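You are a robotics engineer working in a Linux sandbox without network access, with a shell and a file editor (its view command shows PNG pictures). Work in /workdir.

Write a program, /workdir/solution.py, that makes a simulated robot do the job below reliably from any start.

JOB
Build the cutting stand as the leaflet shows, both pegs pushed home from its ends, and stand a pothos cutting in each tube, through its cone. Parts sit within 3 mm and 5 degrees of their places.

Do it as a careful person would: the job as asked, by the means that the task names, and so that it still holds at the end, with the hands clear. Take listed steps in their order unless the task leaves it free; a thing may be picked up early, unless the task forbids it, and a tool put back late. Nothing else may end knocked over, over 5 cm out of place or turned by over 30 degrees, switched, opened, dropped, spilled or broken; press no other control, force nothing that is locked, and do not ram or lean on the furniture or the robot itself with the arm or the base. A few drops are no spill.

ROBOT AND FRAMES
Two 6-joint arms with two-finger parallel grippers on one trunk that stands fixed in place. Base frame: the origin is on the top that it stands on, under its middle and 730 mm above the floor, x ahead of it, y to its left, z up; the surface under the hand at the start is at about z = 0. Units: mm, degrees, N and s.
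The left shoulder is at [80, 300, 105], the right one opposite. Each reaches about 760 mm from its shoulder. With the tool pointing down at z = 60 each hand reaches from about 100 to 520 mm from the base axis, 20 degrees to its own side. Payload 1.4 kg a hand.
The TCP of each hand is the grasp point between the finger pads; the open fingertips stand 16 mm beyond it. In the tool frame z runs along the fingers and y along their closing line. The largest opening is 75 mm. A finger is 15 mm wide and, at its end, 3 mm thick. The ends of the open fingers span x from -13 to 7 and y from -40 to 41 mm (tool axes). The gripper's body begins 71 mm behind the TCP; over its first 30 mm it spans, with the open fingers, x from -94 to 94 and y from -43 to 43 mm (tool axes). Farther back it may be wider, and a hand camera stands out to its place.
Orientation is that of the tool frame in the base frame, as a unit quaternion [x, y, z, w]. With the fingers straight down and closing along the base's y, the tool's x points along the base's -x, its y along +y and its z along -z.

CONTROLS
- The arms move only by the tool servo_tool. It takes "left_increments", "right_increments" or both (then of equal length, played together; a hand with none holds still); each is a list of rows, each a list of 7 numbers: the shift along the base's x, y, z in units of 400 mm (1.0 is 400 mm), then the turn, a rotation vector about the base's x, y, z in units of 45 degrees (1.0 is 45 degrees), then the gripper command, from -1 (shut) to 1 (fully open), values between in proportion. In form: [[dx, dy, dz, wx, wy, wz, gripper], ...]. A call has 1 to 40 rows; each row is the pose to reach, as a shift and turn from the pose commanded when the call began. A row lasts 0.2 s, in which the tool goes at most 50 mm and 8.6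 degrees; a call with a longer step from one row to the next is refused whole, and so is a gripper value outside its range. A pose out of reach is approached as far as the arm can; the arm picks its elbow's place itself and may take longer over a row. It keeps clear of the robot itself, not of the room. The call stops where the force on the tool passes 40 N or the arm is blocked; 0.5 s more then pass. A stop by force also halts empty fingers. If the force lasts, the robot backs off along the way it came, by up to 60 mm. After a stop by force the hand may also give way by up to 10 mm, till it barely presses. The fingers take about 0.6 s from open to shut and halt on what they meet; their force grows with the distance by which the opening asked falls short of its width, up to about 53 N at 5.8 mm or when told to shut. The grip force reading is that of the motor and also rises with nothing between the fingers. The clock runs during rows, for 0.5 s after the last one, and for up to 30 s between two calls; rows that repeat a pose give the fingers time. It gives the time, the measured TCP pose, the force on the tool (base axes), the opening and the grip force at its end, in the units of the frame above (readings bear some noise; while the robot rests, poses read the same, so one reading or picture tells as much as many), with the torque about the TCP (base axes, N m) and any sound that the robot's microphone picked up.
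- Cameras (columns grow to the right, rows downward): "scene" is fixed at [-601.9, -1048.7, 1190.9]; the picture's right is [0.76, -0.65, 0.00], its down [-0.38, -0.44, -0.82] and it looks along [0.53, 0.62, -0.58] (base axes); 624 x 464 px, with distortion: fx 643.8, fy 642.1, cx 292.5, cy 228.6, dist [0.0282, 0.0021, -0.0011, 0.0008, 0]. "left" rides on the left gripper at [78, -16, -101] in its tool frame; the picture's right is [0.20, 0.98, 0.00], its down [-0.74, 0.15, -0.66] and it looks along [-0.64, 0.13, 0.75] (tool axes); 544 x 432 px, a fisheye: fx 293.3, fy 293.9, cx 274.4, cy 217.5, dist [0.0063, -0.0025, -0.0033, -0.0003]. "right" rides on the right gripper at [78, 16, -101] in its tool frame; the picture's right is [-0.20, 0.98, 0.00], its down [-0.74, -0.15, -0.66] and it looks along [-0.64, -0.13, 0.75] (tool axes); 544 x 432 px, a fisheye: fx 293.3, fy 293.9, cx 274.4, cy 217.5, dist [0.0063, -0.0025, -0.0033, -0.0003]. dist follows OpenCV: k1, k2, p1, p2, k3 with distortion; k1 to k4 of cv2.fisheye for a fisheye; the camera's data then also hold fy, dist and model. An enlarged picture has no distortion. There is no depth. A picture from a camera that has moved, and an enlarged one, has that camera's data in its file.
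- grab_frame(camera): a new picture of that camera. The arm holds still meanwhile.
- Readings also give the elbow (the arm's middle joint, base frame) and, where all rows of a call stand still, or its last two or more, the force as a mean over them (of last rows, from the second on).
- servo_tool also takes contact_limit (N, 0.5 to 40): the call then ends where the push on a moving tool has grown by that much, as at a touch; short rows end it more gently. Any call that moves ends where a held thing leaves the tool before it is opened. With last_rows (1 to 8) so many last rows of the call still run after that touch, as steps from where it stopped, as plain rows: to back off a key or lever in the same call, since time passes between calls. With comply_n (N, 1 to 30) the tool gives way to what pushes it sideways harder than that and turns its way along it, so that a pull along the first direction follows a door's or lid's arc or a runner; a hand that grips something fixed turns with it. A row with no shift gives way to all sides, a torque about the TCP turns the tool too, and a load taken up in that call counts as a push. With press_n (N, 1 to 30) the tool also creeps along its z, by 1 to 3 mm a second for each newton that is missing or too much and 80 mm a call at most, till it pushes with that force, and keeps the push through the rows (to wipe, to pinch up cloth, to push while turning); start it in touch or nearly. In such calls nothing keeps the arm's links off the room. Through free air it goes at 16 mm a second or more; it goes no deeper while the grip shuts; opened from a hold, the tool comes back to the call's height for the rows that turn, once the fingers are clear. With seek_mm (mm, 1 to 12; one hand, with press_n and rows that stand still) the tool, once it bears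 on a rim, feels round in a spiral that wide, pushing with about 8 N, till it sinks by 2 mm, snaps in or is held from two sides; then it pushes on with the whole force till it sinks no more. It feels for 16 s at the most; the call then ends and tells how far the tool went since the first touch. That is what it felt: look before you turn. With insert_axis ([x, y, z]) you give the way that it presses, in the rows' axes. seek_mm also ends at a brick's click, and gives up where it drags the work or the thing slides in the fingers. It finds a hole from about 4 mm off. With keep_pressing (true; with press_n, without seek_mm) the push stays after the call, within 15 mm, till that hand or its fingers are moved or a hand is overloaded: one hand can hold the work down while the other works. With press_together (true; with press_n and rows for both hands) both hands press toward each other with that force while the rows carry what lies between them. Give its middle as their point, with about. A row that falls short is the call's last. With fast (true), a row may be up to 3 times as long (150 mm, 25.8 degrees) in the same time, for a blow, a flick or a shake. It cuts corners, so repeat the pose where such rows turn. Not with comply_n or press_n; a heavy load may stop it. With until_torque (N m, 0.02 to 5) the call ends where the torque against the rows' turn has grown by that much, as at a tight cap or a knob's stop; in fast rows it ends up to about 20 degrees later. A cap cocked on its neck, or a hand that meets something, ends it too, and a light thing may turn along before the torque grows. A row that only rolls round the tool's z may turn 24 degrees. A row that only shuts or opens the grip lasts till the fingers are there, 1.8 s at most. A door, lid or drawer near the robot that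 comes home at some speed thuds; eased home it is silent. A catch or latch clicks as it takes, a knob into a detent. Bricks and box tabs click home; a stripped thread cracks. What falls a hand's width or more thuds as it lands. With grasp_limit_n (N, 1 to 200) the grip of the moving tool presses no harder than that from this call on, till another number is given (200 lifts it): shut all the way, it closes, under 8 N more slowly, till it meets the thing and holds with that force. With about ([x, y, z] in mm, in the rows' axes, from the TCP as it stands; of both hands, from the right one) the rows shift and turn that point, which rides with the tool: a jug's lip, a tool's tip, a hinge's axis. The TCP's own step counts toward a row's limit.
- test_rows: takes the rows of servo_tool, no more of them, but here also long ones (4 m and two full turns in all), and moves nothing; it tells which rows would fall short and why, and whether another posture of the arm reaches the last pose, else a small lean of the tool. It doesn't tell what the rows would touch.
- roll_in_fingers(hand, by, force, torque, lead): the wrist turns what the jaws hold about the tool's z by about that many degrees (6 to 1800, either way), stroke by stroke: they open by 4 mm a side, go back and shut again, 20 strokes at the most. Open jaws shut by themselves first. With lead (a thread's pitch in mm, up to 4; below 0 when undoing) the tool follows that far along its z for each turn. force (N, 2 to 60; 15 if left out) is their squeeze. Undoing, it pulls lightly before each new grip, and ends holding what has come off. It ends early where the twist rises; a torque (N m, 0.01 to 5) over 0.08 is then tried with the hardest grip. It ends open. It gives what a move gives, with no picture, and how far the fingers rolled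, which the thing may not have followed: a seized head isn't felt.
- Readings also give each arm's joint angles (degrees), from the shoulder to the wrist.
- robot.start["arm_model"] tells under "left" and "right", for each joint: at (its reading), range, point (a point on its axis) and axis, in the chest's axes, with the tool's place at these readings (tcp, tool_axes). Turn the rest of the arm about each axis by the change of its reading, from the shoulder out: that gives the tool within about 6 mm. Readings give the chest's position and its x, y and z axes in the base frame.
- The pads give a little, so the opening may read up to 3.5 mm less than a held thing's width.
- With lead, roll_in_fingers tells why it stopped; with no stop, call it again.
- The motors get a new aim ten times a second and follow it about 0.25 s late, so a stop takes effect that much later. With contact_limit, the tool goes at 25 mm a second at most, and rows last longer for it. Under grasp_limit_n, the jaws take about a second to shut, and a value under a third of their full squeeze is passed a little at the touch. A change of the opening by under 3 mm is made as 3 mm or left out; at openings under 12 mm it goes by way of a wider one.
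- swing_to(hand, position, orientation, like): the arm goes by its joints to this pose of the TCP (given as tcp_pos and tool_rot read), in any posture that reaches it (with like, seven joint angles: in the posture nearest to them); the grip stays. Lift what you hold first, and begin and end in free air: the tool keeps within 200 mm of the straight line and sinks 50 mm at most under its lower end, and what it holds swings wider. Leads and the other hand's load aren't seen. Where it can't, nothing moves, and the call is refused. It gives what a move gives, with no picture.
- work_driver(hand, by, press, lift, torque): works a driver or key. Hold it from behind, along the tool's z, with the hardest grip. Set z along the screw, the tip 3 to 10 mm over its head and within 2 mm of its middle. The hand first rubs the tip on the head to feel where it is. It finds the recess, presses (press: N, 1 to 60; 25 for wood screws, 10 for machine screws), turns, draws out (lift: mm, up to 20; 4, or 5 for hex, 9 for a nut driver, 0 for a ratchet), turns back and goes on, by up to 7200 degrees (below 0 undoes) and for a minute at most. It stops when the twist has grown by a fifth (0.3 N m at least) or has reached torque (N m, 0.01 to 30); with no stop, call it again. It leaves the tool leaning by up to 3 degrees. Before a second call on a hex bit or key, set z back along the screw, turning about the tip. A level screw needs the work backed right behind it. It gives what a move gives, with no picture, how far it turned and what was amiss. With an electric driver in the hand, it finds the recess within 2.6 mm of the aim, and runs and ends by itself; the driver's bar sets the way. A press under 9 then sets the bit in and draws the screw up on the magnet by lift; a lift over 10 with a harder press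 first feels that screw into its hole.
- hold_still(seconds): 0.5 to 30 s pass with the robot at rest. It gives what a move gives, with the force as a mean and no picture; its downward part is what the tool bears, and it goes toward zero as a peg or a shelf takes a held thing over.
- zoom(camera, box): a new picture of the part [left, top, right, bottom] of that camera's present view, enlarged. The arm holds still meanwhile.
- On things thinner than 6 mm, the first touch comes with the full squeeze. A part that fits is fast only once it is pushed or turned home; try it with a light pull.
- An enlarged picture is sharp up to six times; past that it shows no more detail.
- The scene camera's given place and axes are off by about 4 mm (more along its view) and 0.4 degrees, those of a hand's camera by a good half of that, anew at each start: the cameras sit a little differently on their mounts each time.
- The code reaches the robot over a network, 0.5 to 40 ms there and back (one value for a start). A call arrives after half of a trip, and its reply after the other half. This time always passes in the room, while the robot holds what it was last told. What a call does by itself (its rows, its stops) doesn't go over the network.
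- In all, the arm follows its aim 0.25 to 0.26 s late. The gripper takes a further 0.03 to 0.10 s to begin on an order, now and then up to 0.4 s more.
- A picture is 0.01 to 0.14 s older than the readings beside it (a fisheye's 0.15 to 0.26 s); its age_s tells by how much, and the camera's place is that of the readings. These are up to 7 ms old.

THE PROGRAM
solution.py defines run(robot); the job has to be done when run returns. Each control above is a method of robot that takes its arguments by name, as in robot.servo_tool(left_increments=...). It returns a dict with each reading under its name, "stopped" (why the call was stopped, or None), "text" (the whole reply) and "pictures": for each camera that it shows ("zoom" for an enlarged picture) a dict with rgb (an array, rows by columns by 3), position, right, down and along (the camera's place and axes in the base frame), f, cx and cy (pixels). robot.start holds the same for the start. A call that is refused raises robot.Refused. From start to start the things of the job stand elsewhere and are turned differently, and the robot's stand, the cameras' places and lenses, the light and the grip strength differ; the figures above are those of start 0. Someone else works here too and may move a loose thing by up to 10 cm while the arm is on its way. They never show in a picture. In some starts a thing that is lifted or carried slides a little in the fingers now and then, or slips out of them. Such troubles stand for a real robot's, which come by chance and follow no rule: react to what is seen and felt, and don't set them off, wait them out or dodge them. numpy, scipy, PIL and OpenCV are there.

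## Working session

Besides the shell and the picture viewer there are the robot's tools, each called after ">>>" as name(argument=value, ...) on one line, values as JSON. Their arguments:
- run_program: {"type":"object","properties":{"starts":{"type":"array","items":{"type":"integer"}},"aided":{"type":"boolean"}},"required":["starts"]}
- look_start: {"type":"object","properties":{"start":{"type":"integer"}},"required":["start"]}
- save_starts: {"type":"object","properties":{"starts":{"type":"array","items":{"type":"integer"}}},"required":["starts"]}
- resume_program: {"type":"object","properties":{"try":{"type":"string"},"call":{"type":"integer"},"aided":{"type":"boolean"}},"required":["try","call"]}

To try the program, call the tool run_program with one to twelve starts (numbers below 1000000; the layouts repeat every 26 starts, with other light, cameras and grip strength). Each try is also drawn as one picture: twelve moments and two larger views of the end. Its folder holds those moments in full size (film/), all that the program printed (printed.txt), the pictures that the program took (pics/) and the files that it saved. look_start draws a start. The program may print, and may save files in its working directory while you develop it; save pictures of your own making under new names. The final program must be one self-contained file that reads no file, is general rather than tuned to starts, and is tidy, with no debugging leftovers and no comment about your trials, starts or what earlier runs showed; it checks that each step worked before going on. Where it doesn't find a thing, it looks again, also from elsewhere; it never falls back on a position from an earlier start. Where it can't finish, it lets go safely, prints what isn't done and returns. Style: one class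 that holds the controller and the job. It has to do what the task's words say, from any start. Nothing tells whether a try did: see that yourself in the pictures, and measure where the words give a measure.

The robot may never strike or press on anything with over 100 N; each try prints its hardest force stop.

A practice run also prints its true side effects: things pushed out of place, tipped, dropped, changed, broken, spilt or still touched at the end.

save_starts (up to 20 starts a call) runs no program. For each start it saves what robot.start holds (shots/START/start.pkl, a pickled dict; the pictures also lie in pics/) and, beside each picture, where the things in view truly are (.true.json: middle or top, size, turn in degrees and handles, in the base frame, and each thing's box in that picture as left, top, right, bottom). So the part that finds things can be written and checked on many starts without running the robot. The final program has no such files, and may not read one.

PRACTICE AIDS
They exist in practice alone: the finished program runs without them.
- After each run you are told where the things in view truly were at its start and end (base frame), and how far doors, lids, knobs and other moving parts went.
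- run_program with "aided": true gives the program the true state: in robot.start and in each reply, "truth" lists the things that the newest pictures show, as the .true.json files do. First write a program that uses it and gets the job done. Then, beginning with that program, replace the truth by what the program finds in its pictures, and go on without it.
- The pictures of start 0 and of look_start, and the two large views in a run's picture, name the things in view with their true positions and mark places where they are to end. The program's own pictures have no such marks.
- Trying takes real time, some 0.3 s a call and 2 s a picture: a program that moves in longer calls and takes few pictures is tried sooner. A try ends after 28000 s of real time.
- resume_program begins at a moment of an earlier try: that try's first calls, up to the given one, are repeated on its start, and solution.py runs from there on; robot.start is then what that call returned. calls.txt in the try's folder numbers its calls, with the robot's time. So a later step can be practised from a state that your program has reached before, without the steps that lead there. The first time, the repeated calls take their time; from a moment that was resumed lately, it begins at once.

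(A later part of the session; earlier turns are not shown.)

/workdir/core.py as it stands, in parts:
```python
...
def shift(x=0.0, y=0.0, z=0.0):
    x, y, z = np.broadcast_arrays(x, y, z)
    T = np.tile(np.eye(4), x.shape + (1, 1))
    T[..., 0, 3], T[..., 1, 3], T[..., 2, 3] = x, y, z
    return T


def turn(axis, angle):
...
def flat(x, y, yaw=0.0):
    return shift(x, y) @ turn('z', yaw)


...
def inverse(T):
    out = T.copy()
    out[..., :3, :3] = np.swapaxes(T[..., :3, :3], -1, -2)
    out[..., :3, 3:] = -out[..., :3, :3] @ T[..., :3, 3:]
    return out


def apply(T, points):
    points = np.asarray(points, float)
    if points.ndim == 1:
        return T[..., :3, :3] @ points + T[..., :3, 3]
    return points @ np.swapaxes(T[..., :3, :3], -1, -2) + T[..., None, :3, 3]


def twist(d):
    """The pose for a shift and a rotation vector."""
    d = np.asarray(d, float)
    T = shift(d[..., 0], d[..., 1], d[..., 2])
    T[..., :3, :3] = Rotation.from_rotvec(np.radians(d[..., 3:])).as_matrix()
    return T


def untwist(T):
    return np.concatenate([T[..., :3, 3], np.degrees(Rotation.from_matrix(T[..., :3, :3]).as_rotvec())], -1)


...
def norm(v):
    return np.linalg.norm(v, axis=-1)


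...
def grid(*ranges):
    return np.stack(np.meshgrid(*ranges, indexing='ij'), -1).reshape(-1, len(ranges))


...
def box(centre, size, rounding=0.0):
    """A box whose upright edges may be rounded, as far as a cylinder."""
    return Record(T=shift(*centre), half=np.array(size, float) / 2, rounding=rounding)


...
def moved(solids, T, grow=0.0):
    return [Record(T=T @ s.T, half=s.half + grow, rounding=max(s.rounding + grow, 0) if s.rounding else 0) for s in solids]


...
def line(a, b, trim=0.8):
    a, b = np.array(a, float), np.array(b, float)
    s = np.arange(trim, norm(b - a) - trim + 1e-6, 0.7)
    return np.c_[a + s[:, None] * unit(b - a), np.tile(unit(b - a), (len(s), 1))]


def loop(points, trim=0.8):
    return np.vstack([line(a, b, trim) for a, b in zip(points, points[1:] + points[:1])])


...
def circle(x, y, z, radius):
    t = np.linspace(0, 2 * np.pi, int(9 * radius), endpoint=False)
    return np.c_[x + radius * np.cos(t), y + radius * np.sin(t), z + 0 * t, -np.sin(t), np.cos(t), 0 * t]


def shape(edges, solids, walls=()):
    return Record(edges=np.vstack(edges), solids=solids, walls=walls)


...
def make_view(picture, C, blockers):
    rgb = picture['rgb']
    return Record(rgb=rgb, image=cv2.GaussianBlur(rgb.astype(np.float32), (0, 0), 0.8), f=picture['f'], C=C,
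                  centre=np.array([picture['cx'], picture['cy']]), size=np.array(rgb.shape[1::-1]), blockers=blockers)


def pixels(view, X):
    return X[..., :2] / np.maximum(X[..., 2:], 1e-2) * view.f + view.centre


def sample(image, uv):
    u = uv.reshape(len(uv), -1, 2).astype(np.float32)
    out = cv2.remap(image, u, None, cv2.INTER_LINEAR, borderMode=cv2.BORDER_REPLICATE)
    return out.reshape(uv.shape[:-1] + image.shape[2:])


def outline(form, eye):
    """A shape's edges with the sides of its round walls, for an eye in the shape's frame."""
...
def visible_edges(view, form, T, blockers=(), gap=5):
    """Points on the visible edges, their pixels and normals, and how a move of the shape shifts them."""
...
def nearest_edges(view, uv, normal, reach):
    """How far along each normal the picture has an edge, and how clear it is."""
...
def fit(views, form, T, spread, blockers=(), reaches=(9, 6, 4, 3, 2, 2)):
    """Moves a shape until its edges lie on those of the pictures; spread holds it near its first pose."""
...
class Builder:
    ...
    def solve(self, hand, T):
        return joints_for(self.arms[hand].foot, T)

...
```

>>> run_program(starts=[0,9,3,5,6,13,16], aided=true)

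```text
start 0: the program ran to its end; ended at 471 s after 311 calls; force stops 0; side effects: none; picture: runs/009_start0/film.png
truly, at the start (base frame, mm): walnut base board middle [387.0, 103.0, 12.0], turned -91.0 degrees; walnut rail middle [271.0, 47.0, 8.0], turned -86.0 degrees; walnut upright middle [466.0, -173.0, 64.0], turned -93.0 degrees; locking peg middle [325.0, 622.0, 9.0], turned -31.0 degrees; walnut upright middle [463.0, -233.0, 64.0], turned -93.0 degrees; locking peg middle [163.0, -138.0, 9.0], turned -9.0 degrees; brass name plate middle [458.0, -308.0, 28.0], turned -93.0 degrees; glass tube middle [525.0, 515.0, 53.0], turned -152.0 degrees; ceramic cone middle [418.0, -428.0, 15.0], turned 131.0 degrees; pothos cutting middle [373.0, 608.0, 15.0], turned 110.0 degrees; glass tube middle [378.0, 390.0, 53.0], turned 134.0 degrees; ceramic cone middle [146.0, 23.0, 15.0], turned 122.0 degrees; pothos cutting middle [525.0, 642.0, 15.0], turned -130.0 degrees; glass tube middle [185.0, 305.0, 53.0], turned -123.0 degrees; ceramic cone middle [294.0, -330.0, 15.0], turned -31.0 degrees; pothos cutting middle [176.0, 461.0, 15.0], turned 21.0 degrees
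truly, at the end (base frame, mm): walnut base board middle [387.0, 103.0, 12.0], turned -91.0 degrees; walnut rail middle [271.0, 47.0, 8.0], turned -86.0 degrees; walnut upright middle [466.0, -173.0, 64.0], turned -93.0 degrees; locking peg middle [325.0, 622.0, 9.0], turned -31.0 degrees; walnut upright middle [463.0, -233.0, 64.0], turned -93.0 degrees; brass name plate middle [458.0, -308.0, 28.0], turned -93.0 degrees; glass tube middle [525.0, 515.0, 53.0], turned -152.0 degrees; ceramic cone middle [418.0, -428.0, 15.0], turned 131.0 degrees; pothos cutting middle [373.0, 608.0, 15.0], turned 110.0 degrees; glass tube middle [378.0, 390.0, 53.0], turned 134.0 degrees; ceramic cone middle [146.0, 23.0, 15.0], turned 122.0 degrees; pothos cutting middle [525.0, 642.0, 15.0], turned -130.0 degrees; glass tube middle [185.0, 305.0, 53.0], turned -123.0 degrees; ceramic cone middle [294.0, -330.0, 15.0], turned -31.0 degrees; pothos cutting middle [176.0, 461.0, 15.0], turned 21.0 degrees; glass tube middle [256.0, 314.0, 53.0], turned -16.0 degrees

start 9: the program ran to its end; ended at 539 s after 357 calls; force stops 0; side effects: none; picture: runs/009_start9/film.png
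truly, at the start (base frame, mm): walnut base board middle [408.0, -60.0, 12.0], turned -97.0 degrees; walnut rail middle [288.0, -50.0, 8.0], turned -90.0 degrees; walnut upright middle [515.0, -362.0, 64.0], turned -87.0 degrees; locking peg middle [499.0, 471.0, 9.0], turned 76.0 degrees; walnut upright middle [518.0, -422.0, 64.0], turned -87.0 degrees; locking peg middle [452.0, -335.0, 9.0], turned -79.0 degrees; brass name plate middle [521.0, -497.0, 28.0], turned -87.0 degrees; glass tube middle [412.0, 221.0, 53.0], turned -107.0 degrees; ceramic cone middle [181.0, -79.0, 15.0], turned -18.0 degrees; pothos cutting middle [637.0, 229.0, 4.0], turned 169.0 degrees; glass tube middle [346.0, 220.0, 53.0], turned -169.0 degrees; ceramic cone middle [414.0, -537.0, 15.0], turned -18.0 degrees; pothos cutting middle [625.0, 362.0, 15.0], turned 99.0 degrees; glass tube middle [428.0, 341.0, 53.0], turned 176.0 degrees; ceramic cone middle [155.0, -224.0, 15.0], turned 55.0 degrees; pothos cutting middle [324.0, 290.0, 15.0], turned 139.0 degrees
truly, at the end (base frame, mm): walnut base board middle [408.0, -60.0, 12.0], turned -97.0 degrees; walnut rail middle [288.0, -50.0, 8.0], turned -90.0 degrees; walnut upright middle [515.0, -362.0, 64.0], turned -87.0 degrees; locking peg middle [499.0, 471.0, 9.0], turned 76.0 degrees; walnut upright middle [518.0, -422.0, 64.0], turned -87.0 degrees; locking peg middle [452.0, -335.0, 9.0], turned -79.0 degrees; brass name plate middle [521.0, -497.0, 28.0], turned -87.0 degrees; glass tube middle [412.0, 221.0, 53.0], turned -107.0 degrees; ceramic cone middle [181.0, -79.0, 15.0], turned -18.0 degrees; pothos cutting middle [637.0, 229.0, 4.0], turned 169.0 degrees; glass tube middle [346.0, 220.0, 53.0], turned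 -169.0 degrees; ceramic cone middle [414.0, -537.0, 15.0], turned -18.0 degrees; pothos cutting middle [625.0, 362.0, 15.0], turned 99.0 degrees; glass tube middle [428.0, 341.0, 53.0], turned 176.0 degrees; ceramic cone middle [155.0, -224.0, 15.0], turned 55.0 degrees; pothos cutting middle [324.0, 290.0, 15.0], turned 139.0 degrees

start 3: the program ran to its end; ended at 297 s after 187 calls; force stops 0; side effects: none; picture: runs/009_start3/film.png
truly, at the start (base frame, mm): walnut base board middle [425.0, -265.0, 12.0], turned -89.0 degrees; walnut rail middle [209.0, -411.0, 8.0], turned -100.0 degrees; walnut upright middle [489.0, -562.0, 64.0], turned -88.0 degrees; locking peg middle [259.0, 26.0, 9.0], turned -10.0 degrees; walnut upright middle [491.0, -622.0, 64.0], turned -88.0 degrees; locking peg middle [416.0, -638.0, 9.0], turned 59.0 degrees; brass name plate middle [494.0, -697.0, 28.0], turned -88.0 degrees; glass tube middle [124.0, -47.0, 53.0], turned 30.0 degrees; ceramic cone middle [352.0, -555.0, 15.0], turned -50.0 degrees; pothos cutting middle [192.0, 123.0, 20.0], turned 88.0 degrees; glass tube middle [420.0, 243.0, 53.0], turned 63.0 degrees; ceramic cone middle [676.0, -554.0, 15.0], turned 21.0 degrees; pothos cutting middle [417.0, 91.0, 15.0], turned 131.0 degrees; glass tube middle [187.0, -125.0, 53.0], turned 84.0 degrees; ceramic cone middle [329.0, -758.0, 15.0], turned -130.0 degrees; pothos cutting middle [284.0, -65.0, 20.0], turned 162.0 degrees
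truly, at the end (base frame, mm): walnut base board middle [425.0, -265.0, 12.0], turned -89.0 degrees; walnut rail middle [209.0, -411.0, 8.0], turned -100.0 degrees; walnut upright middle [489.0, -562.0, 64.0], turned -88.0 degrees; locking peg middle [259.0, 26.0, 9.0], turned -10.0 degrees; walnut upright middle [491.0, -622.0, 64.0], turned -88.0 degrees; locking peg middle [416.0, -638.0, 9.0], turned 59.0 degrees; brass name plate middle [494.0, -697.0, 28.0], turned -88.0 degrees; glass tube middle [124.0, -47.0, 53.0], turned 30.0 degrees; ceramic cone middle [352.0, -555.0, 15.0], turned -50.0 degrees; pothos cutting middle [192.0, 123.0, 20.0], turned 88.0 degrees; glass tube middle [420.0, 243.0, 53.0], turned 63.0 degrees; ceramic cone middle [676.0, -554.0, 15.0], turned 21.0 degrees; pothos cutting middle [417.0, 91.0, 15.0], turned 131.0 degrees; glass tube middle [187.0, -125.0, 53.0], turned 84.0 degrees; ceramic cone middle [329.0, -758.0, 15.0], turned -130.0 degrees; pothos cutting middle [284.0, -65.0, 20.0], turned 162.0 degrees

start 5: the program ran to its end; ended at 288 s after 188 calls; force stops 0; side effects: none; picture: runs/009_start5/film.png
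truly, at the start (base frame, mm): walnut base board middle [394.0, -36.0, 12.0], turned -94.0 degrees; walnut rail middle [270.0, -42.0, 8.0], turned -87.0 degrees; walnut upright middle [478.0, -323.0, 64.0], turned -71.0 degrees; locking peg middle [225.0, 236.0, 9.0], turned 130.0 degrees; walnut upright middle [498.0, -380.0, 64.0], turned -71.0 degrees; locking peg middle [330.0, -302.0, 9.0], turned 175.0 degrees; brass name plate middle [522.0, -451.0, 28.0], turned -71.0 degrees; glass tube middle [693.0, 324.0, 53.0], turned -177.0 degrees; ceramic cone middle [217.0, -438.0, 15.0], turned -119.0 degrees; pothos cutting middle [576.0, 475.0, 15.0], turned 155.0 degrees; glass tube middle [151.0, 242.0, 53.0], turned -134.0 degrees; ceramic cone middle [246.0, -343.0, 15.0], turned 24.0 degrees; pothos cutting middle [430.0, 446.0, 15.0], turned -168.0 degrees; glass tube middle [585.0, 277.0, 53.0], turned -103.0 degrees; ceramic cone middle [380.0, -501.0, 15.0], turned 178.0 degrees; pothos cutting middle [394.0, 181.0, 14.0], turned 10.0 degrees
truly, at the end (base frame, mm): walnut base board middle [394.0, -36.0, 12.0], turned -94.0 degrees; walnut rail middle [270.0, -42.0, 8.0], turned -87.0 degrees; walnut upright middle [478.0, -323.0, 64.0], turned -71.0 degrees; locking peg middle [225.0, 236.0, 9.0], turned 130.0 degrees; walnut upright middle [498.0, -380.0, 64.0], turned -71.0 degrees; locking peg middle [330.0, -302.0, 9.0], turned 175.0 degrees; brass name plate middle [522.0, -451.0, 28.0], turned -71.0 degrees; glass tube middle [693.0, 324.0, 53.0], turned -177.0 degrees; ceramic cone middle [217.0, -438.0, 15.0], turned -119.0 degrees; pothos cutting middle [576.0, 475.0, 15.0], turned 155.0 degrees; glass tube middle [151.0, 242.0,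 53.0], turned -134.0 degrees; ceramic cone middle [246.0, -343.0, 15.0], turned 24.0 degrees; pothos cutting middle [430.0, 446.0, 15.0], turned -168.0 degrees; glass tube middle [585.0, 277.0, 53.0], turned -103.0 degrees; ceramic cone middle [380.0, -501.0, 15.0], turned 178.0 degrees; pothos cutting middle [394.0, 181.0, 14.0], turned 10.0 degrees

start 6: the program ran to its end; ended at 280 s after 187 calls; force stops 0; side effects: none; picture: runs/009_start6/film.png
truly, at the start (base frame, mm): walnut base board middle [413.0, 250.0, 12.0], turned -90.0 degrees; walnut rail middle [308.0, 319.0, 8.0], turned 85.0 degrees; walnut upright middle [506.0, -11.0, 64.0], turned -83.0 degrees; locking peg middle [495.0, 259.0, 9.0], turned -61.0 degrees; walnut upright middle [513.0, -70.0, 64.0], turned -83.0 degrees; locking peg middle [406.0, -270.0, 9.0], turned 65.0 degrees; brass name plate middle [523.0, -145.0, 28.0], turned -83.0 degrees; glass tube middle [500.0, 773.0, 53.0], turned -94.0 degrees; ceramic cone middle [165.0, 84.0, 15.0], turned 140.0 degrees; pothos cutting middle [155.0, 688.0, 15.0], turned -65.0 degrees; glass tube middle [702.0, 634.0, 53.0], turned 170.0 degrees; ceramic cone middle [305.0, -227.0, 15.0], turned -180.0 degrees; pothos cutting middle [145.0, 566.0, 15.0], turned -33.0 degrees; glass tube middle [617.0, 573.0, 53.0], turned -15.0 degrees; ceramic cone middle [686.0, -31.0, 15.0], turned 115.0 degrees; pothos cutting middle [316.0, 663.0, 15.0], turned -56.0 degrees
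truly, at the end (base frame, mm): walnut base board middle [413.0, 250.0, 12.0], turned -90.0 degrees; walnut rail middle [308.0, 319.0, 8.0], turned 85.0 degrees; walnut upright middle [506.0, -11.0, 64.0], turned -83.0 degrees; locking peg middle [495.0, 259.0, 9.0], turned -61.0 degrees; walnut upright middle [513.0, -70.0, 64.0], turned -83.0 degrees; locking peg middle [406.0, -270.0, 9.0], turned 65.0 degrees; brass name plate middle [523.0, -145.0, 28.0], turned -83.0 degrees; glass tube middle [500.0, 773.0, 53.0], turned -94.0 degrees; ceramic cone middle [165.0, 84.0, 15.0], turned 140.0 degrees; pothos cutting middle [155.0, 688.0, 15.0], turned -65.0 degrees; glass tube middle [702.0, 634.0, 53.0], turned 170.0 degrees; ceramic cone middle [305.0, -227.0, 15.0], turned -180.0 degrees; pothos cutting middle [145.0, 566.0, 15.0], turned -33.0 degrees; glass tube middle [617.0, 573.0, 53.0], turned -15.0 degrees; ceramic cone middle [686.0, -31.0, 15.0], turned 115.0 degrees; pothos cutting middle [316.0, 663.0, 15.0], turned -56.0 degrees

start 13: the program ran to its end; ended at 288 s after 188 calls; force stops 0; side effects: none; picture: runs/009_start13/film.png
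truly, at the start (base frame, mm): walnut base board middle [363.0, 0.0, 12.0], turned -90.0 degrees; walnut rail middle [239.0, -28.0, 8.0], turned -94.0 degrees; walnut upright middle [445.0, -291.0, 64.0], turned -88.0 degrees; locking peg middle [148.0, 281.0, 9.0], turned -168.0 degrees; walnut upright middle [447.0, -351.0, 64.0], turned -88.0 degrees; locking peg middle [156.0, -344.0, 9.0], turned -113.0 degrees; brass name plate middle [449.0, -426.0, 28.0], turned -88.0 degrees; glass tube middle [337.0, 353.0, 53.0], turned -162.0 degrees; ceramic cone middle [633.0, -233.0, 15.0], turned -116.0 degrees; pothos cutting middle [412.0, 569.0, 20.0], turned -82.0 degrees; glass tube middle [584.0, 491.0, 53.0], turned -38.0 degrees; ceramic cone middle [289.0, -482.0, 15.0], turned -84.0 degrees; pothos cutting middle [108.0, 489.0, 50.0], turned -85.0 degrees; glass tube middle [230.0, 365.0, 53.0], turned -9.0 degrees; ceramic cone middle [307.0, -361.0, 15.0], turned 22.0 degrees; pothos cutting middle [482.0, 336.0, 7.0], turned -3.0 degrees
truly, at the end (base frame, mm): walnut base board middle [363.0, 0.0, 12.0], turned -90.0 degrees; walnut rail middle [239.0, -28.0, 8.0], turned -94.0 degrees; walnut upright middle [445.0, -291.0, 64.0], turned -88.0 degrees; locking peg middle [148.0, 281.0, 9.0], turned -168.0 degrees; walnut upright middle [447.0, -351.0, 64.0], turned -88.0 degrees; locking peg middle [156.0, -344.0, 9.0], turned -113.0 degrees; brass name plate middle [449.0, -426.0, 28.0], turned -88.0 degrees; glass tube middle [337.0, 353.0, 53.0], turned -162.0 degrees; ceramic cone middle [633.0, -233.0, 15.0], turned -116.0 degrees; pothos cutting middle [412.0, 569.0, 20.0], turned -82.0 degrees; glass tube middle [584.0, 491.0, 53.0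], turned -38.0 degrees; ceramic cone middle [289.0, -482.0, 15.0], turned -84.0 degrees; pothos cutting middle [108.0, 489.0, 50.0], turned -85.0 degrees; glass tube middle [230.0, 365.0, 53.0], turned -9.0 degrees; ceramic cone middle [307.0, -361.0, 15.0], turned 22.0 degrees; pothos cutting middle [482.0, 336.0, 7.0], turned -3.0 degrees

start 16: the program ran to its end; ended at 295 s after 187 calls; force stops 0; side effects: none; picture: runs/009_start16/film.png
truly, at the start (base frame, mm): walnut base board middle [421.0, -263.0, 12.0], turned -92.0 degrees; walnut rail middle [197.0, -318.0, 8.0], turned 99.0 degrees; walnut upright middle [507.0, -572.0, 64.0], turned -89.0 degrees; locking peg middle [193.0, -56.0, 9.0], turned -146.0 degrees; walnut upright middle [508.0, -632.0, 64.0], turned -89.0 degrees; locking peg middle [695.0, -569.0, 9.0], turned -129.0 degrees; brass name plate middle [510.0, -707.0, 28.0], turned -89.0 degrees; glass tube middle [191.0, 118.0, 53.0], turned -118.0 degrees; ceramic cone middle [167.0, -585.0, 15.0], turned -134.0 degrees; pothos cutting middle [305.0, 156.0, 2.0], turned 136.0 degrees; glass tube middle [268.0, 10.0, 53.0], turned 1.0 degrees; ceramic cone middle [247.0, -701.0, 15.0], turned 112.0 degrees; pothos cutting middle [407.0, 292.0, 15.0], turned 48.0 degrees; glass tube middle [302.0, 200.0, 53.0], turned -111.0 degrees; ceramic cone middle [321.0, -501.0, 15.0], turned -20.0 degrees; pothos cutting middle [593.0, 133.0, 50.0], turned -79.0 degrees
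truly, at the end (base frame, mm): walnut base board middle [421.0, -263.0, 12.0], turned -92.0 degrees; walnut rail middle [197.0, -318.0, 8.0], turned 99.0 degrees; walnut upright middle [507.0, -572.0, 64.0], turned -89.0 degrees; locking peg middle [193.0, -56.0, 9.0], turned -146.0 degrees; walnut upright middle [508.0, -632.0, 64.0], turned -89.0 degrees; locking peg middle [695.0, -569.0, 9.0], turned -129.0 degrees; brass name plate middle [510.0, -707.0, 28.0], turned -89.0 degrees; glass tube middle [191.0, 118.0, 53.0], turned -118.0 degrees; ceramic cone middle [167.0, -585.0, 15.0], turned -134.0 degrees; pothos cutting middle [305.0, 156.0, 2.0], turned 136.0 degrees; glass tube middle [268.0, 10.0, 53.0], turned 1.0 degrees; ceramic cone middle [247.0, -701.0, 15.0], turned 112.0 degrees; pothos cutting middle [407.0, 292.0, 15.0], turned 48.0 degrees; glass tube middle [302.0, 200.0, 53.0], turned -111.0 degrees; ceramic cone middle [321.0, -501.0, 15.0], turned -20.0 degrees; pothos cutting middle [593.0, 133.0, 50.0], turned -79.0 degrees
```

```bash
cd /workdir; cat > tmp/ds.py <<'E'
import sys,pickle,cv2,numpy as np,glob
sys.path.insert(0,'/workdir')
from core import *
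np.set_printoptions(precision=2,suppress=True,linewidth=170)
def load(n,run=None):
    f=sorted(glob.glob(f'/workdir/runs/{run or "*"}_start{n}/data.pkl'))[-1]
    d=pickle.load(open(f,'rb'));V=[]
    for t,v in d['views']:
        rgb=cv2.imdecode(v['rgb'],1)
        w=make_view(dict(rgb=rgb,f=v['f'],cx=v['centre'][0],cy=v['centre'][1]),v['C'],v['blockers']);w.tag=t;V.append(w)
    d['views']=V
    t=[t for t in d['truth'] if 'board' in t['name']][0]
    d['fix']=d['board']@inverse(flat(*t['centre'][:2],t['yaw']))
    for t in d['truth']: t['T']=d['fix']@flat(*t['centre'][:2],t['yaw'])
    return d
def sheet(ims,cols=6,size=320,name='/workdir/tmp/o.png'):
    ims=[cv2.resize(i,(size,size),interpolation=cv2.INTER_AREA) for i in ims]
    while len(ims)%cols: ims.append(ims[0]*0)
    cv2.imwrite(name,np.vstack([np.hstack(ims[i:i+cols]) for i in range(0,len(ims),cols)])[...,::-1])
def upright(v):
    "picture turned so that up is up"
    u=v.C[2,:2];k=int(np.round(np.arctan2(u[0],-u[1])/np.pi*2))%4
    return np.ascontiguousarray(np.rot90(v.rgb,k))
def draw(v,form,T,blockers=(),col=(255,0,0),im=None,gap=5):
    im=v.rgb.copy() if im is None else im
    for p in visible_edges(v,form,T,blockers,gap)[1]: cv2.circle(im,(int(p[0]*16+.5),int(p[1]*16+.5)),10,col,-1,cv2.LINE_AA,4)
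    return im
E
python3 - <<'E'
import sys;sys.path.insert(0,'/workdir/tmp')
from ds import *
d=load(0);V=d['views'];import collections;print(collections.Counter(v.tag for v in V))
sheet([upright(v) for v in V if v.tag in('walnut upright 1','locking peg 1','brass name plate 1','ceramic cone 1')])
E
```

```text
Counter({'left': 17, 'right': 15, 'scene': 9, 'walnut upright 1': 6, 'walnut upright 2': 6, 'brass name plate 1': 6, 'glass tube 1': 6, 'glass tube 2': 6, 'locking peg 1': 2, 'ceramic cone 1': 2, 'pothos cutting 2': 2, 'mortise 1': 1})
```

View /workdir/tmp/o.png

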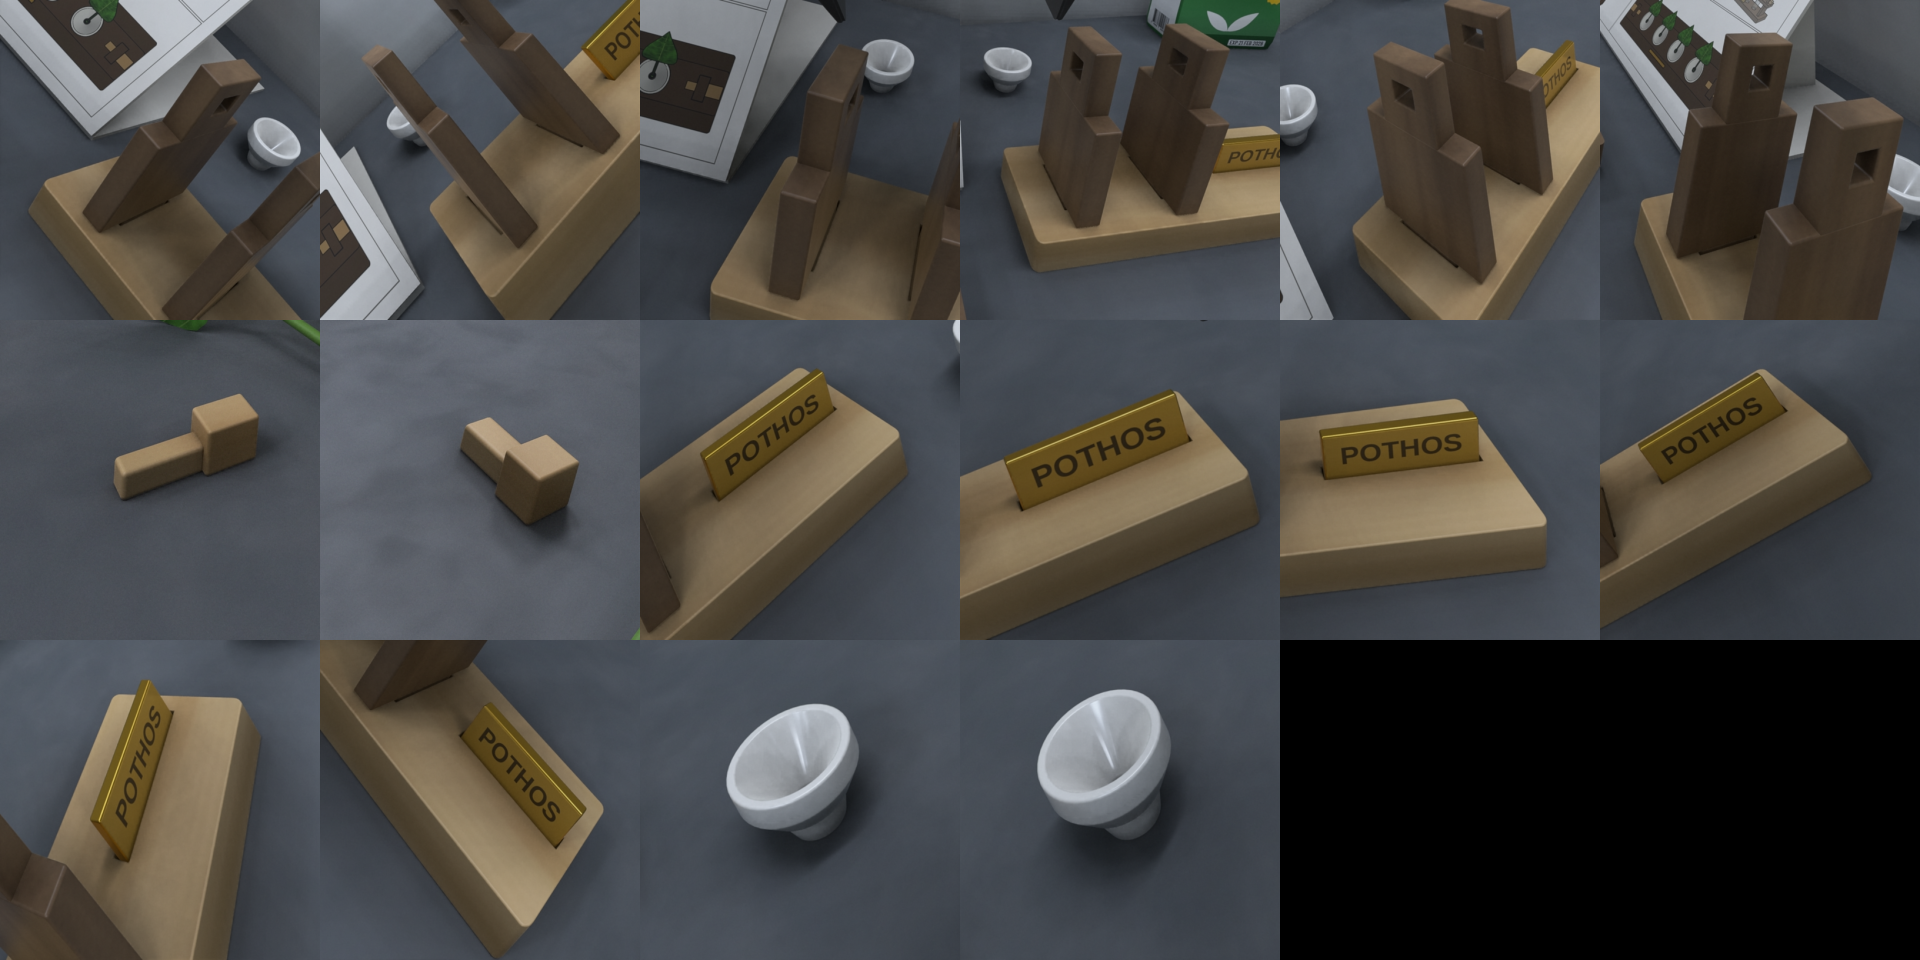

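```bash
cd /workdir; cat >> tmp/ds.py <<'E'
def rect(v,T,ur,vr,s=6,g=10):
    "plane z=0 of T; u right, v up"
    u=np.arange(ur[0],ur[1],1/s);w=np.arange(vr[1],vr[0],-1/s)
    P=np.stack(list(np.meshgrid(u,w))+[np.zeros((len(w),len(u)))],-1)
    im=sample(v.rgb,pixels(v,apply(inverse(v.C)@T,P))).copy()
    im=(255*(im/255.)**0.7).astype(np.uint8)
    if g:
        o=im.copy()
        for x in np.arange(np.ceil(ur[0]/g)*g,ur[1],g):
            o[:,int((x-ur[0])*s+.5)]=(0,255,255);cv2.putText(im,str(int(x)),(int((x-ur[0])*s)+2,12),0,.4,(255,255,0))
        for y in np.arange(np.floor(vr[1]/g)*g,vr[0],-g):
            o[min(int((vr[1]-y)*s+.5),len(o)-1)]=(0,255,255);cv2.putText(im,str(int(y)),(2,int((vr[1]-y)*s)-2),0,.4,(255,255,0))
        im=cv2.addWeighted(im,.7,o,.3,0)
    return im
def cuboid(c,s,trim=1.5):
    c,h=np.array(c,float),np.array(s)/2;out=[]
    for k in range(3):
        for p in grid(*[(0,) if j==k else(-1,1) for j in range(3)]):
            e=np.eye(3)[k];out.append(line(c+(p-e)*h,c+(p+e)*h,trim))
    return np.vstack(out)
E
python3 - <<'E'
import sys;sys.path.insert(0,'/workdir/tmp')
from ds import *
d=load(0);V=[v for v in d['views'] if v.tag in('walnut upright 1','walnut upright 2')]
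t=[t for t in d['truth'] if 'upright' in t['name']];print(t[0])
form=shape([cuboid((0,0,55),(54,14,62)),cuboid((0,0,103),(30,14,34))],[box((0,0,55),(54,14,62)),box((0,0,103),(30,14,34))])
T=t[0]['T']@turn('z',90)
r=fit(V[:6],form,T,(5,5,.5,1,1,3),reaches=(14,10,7,5,4,3));print(r.share,untwist(inverse(T)@r.T));T=r.T
ims=[]
for k in(1,3,4,5):
    v=V[k];e=apply(inverse(T),v.C[:3,3]);print(e)
    ims.append(rect(v,T@shift(y=7*np.sign(e[1]))@turn('x',90),(-36,36),(10,128),6))
cv2.imwrite('tmp/o.png',np.hstack(ims)[...,::-1])
E
```

```text
{'name': 'walnut upright', 'centre': [466.0, -173.0, 64.0], 'size': [14.0, 54.0, 113.0], 'yaw': -93.0, 'tilt': 0, 'foot_top_z': [7.0, 120.0], 'T': array([[  -0.03,    1.  ,    0.  ,  467.27],
       [  -1.  ,   -0.03,    0.  , -164.29],
       [   0.  ,    0.  ,    1.  ,    0.  ],
       [   0.  ,    0.  ,    0.  ,    1.  ]])}
0.44809866392600206 [-1.23 -0.09 -1.29 -0.14  0.56 -0.72]
[-184.41   19.73  167.06]
[-152.35  101.48  205.97]
[-119.88  131.38  237.19]
[-124.57 -152.87  188.55]
```

View /workdir/tmp/o.png

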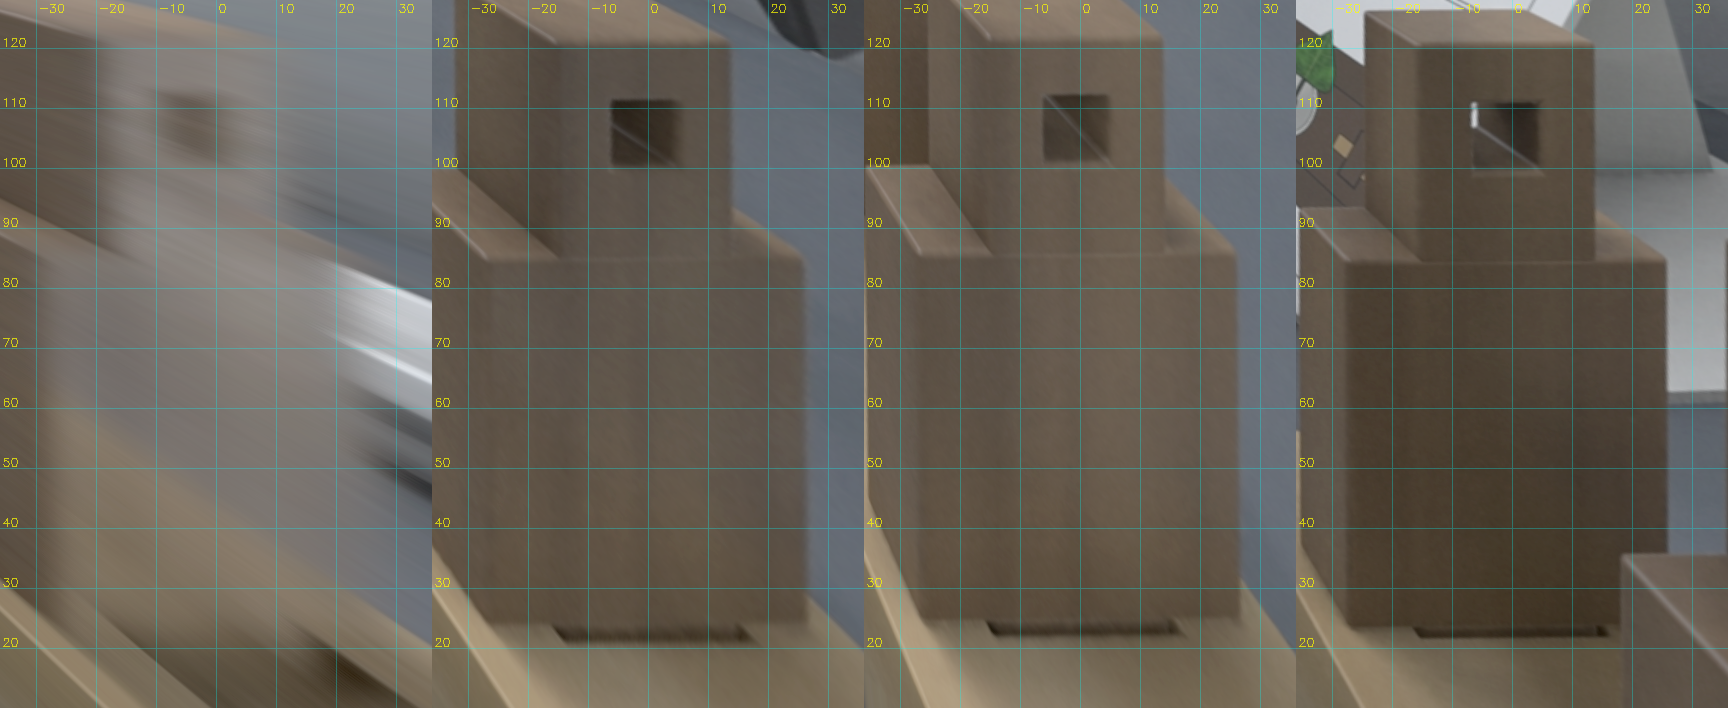

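```bash
cd /workdir; cat >> tmp/ds.py <<'E'
from scipy.spatial import cKDTree
def pfit(V,Ts,fn,p,ps,cam=(1.5,1.5,1.5,.3,.3,.3),reaches=(10,8,6,4,4,3,3,2,2),blockers=()):
    p0=p=np.array(p,float);ps=np.array(ps,float);n=len(p);Ts=list(Ts);T0=list(Ts)
    for reach in reaches:
        f=fn(p);fs=[fn(p+1e-4*e) for e in np.eye(n)];A=[];B=[];W=[]
        for k,(v,T) in enumerate(zip(V,Ts)):
            pts,uv,nr,J=visible_edges(v,f,T,blockers,3)
            if not len(pts): continue
            eye=apply(inverse(T),v.C[:3,3]);o=outline(f,eye)[:,:3];i=cKDTree(o).query(pts)[1]
            D=[]
            for g in fs:
                o2=outline(g,eye)[:,:3];j=cKDTree(o2).query(pts)[1];dd=(o2[j]-pts)/1e-4;dd[norm(dd)>10]=0;D.append((dd*J[:,:3]).sum(1))
            off,cl=nearest_edges(v,uv,nr,reach);M=np.zeros((len(pts),n+6*len(V)));M[:,:n]=np.array(D).T;M[:,n+6*k:n+6*k+6]=J
            A.append(M);B.append(off);W.append(cl)
        A,B,W=np.vstack(A),np.hstack(B),np.hstack(W);pr=1/np.r_[ps,np.tile(cam,len(V))]**2*4;x=np.zeros(len(pr))
        st=np.r_[p-p0,np.hstack([untwist(inverse(a)@b) for a,b in zip(T0,Ts)])]
        for sc in(.6,.36,.24):
            w=W/(1+((B-A@x)/max(sc*reach,.6))**2)**2;H=A.T@(A*w[:,None])+np.diag(pr);x=np.linalg.solve(H,A.T@(w*B)-pr*st)
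        p=p+x[:n];Ts=[T@twist(x[n+6*k:n+6*k+6]) for k,T in enumerate(Ts)]
    print('p',p,'\nsd',np.sqrt(np.diag(np.linalg.inv(H))[:n])*2,'share',((abs(B-A@x)<1)&(W>0)).mean())
    return p,Ts
E
python3 - <<'E'
import sys;sys.path.insert(0,'/workdir/tmp')
from ds import *
V=[];Ts=[]
def fn(p):
    w,t,z0,z1,tw,z2,hw,h0,h1=p
    E=[cuboid((0,0,(z0+z1)/2),(t,w,z1-z0)),cuboid((0,0,(z1+z2)/2),(t,tw,z2-z1))]
    for s in(-1,1): E.append(loop([(s*t/2,-hw/2,h0),(s*t/2,hw/2,h0),(s*t/2,hw/2,h1),(s*t/2,-hw/2,h1)]))
    E=np.vstack(E);E=E[~((abs(E[:,2]-z1)<.01)&(abs(E[:,1])<tw/2))&~((abs(E[:,2]-z0)<.01)&(abs(E[:,1])<17))]
    return shape([E],[box((0,0,(z0+z1)/2),(t,w,z1-z0)),box((0,0,(z1+z2)/2),(t,tw,z2-z1)),box((0,0,12),(200,200,23.))])
p0=[54,14,24,84,30,120,11,99.3,110.5]
for n in(0,9):
    d=load(n);t=[t for t in d['truth'] if 'upright' in t['name']]
    for k in(0,1):
        W=[v for v in d['views'] if v.tag==f'walnut upright {k+1}']
        for v in W: v.blockers=v.blockers+moved([box((0,0,60),(16,56,122))],t[1-k]['T'])
        T=fit(W,fn(p0),t[k]['T'],(5,5,.5,1,1,3),reaches=(14,10,7,5,4,3)).T
        V+=W;Ts+=[T]*len(W)
p,Ts=pfit(V,Ts,fn,p0,[.3,.3,1,1,1,.01,1,1,1])
sheet([draw(v,fn(p),T) for v,T in list(zip(V,Ts))[1::4]],3,544)
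E
```

```text
p [ 53.51  13.72  24.    83.97  29.26 120.    11.29  99.51 110.62] 
sd [0.1  0.03 1.   0.07 0.07 0.01 0.15 0.12 0.09] share 0.8222516826432796
```

View /workdir/tmp/o.png

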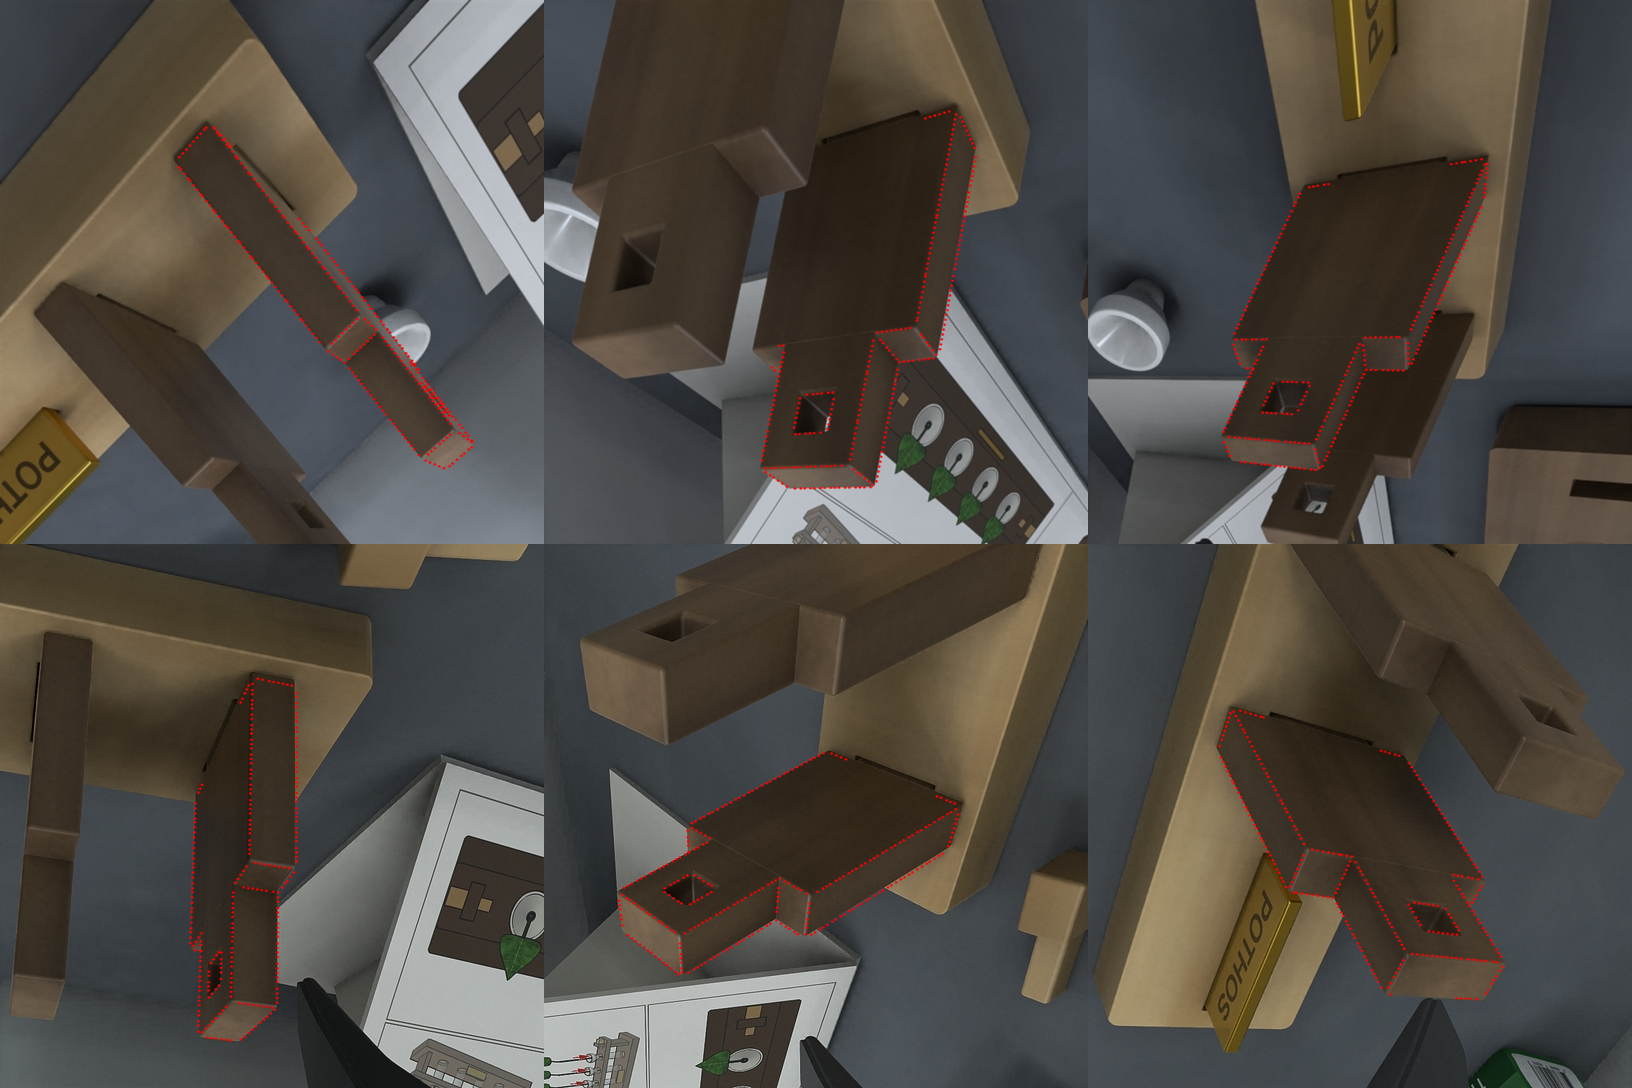

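```bash
cd /workdir; python3 - <<'E'
import sys;sys.path.insert(0,'/workdir/tmp')
from ds import *
import collections
d=load(9);V=d['views'];print(collections.Counter(v.tag for v in V));V0=load(0)['views']
L=[v for v in V if v.tag[:4] in('lock','cera','mort','slot','poth')][:18]+[v for v in V0 if v.tag in('glass tube 2','mortise 1','pothos cutting 2')][3:]
sheet([upright(v) for v in L][:24])
E
```

```text
Counter({'right': 17, 'left': 15, 'scene': 9, 'walnut upright 1': 6, 'walnut upright 2': 6, 'brass name plate 1': 6, 'glass tube 1': 6, 'glass tube 2': 6, 'slot 1': 6, 'locking peg 1': 5, 'mortise 1': 5, 'ceramic cone 2': 3, 'rack 1': 2, 'locking peg 2': 1})
```

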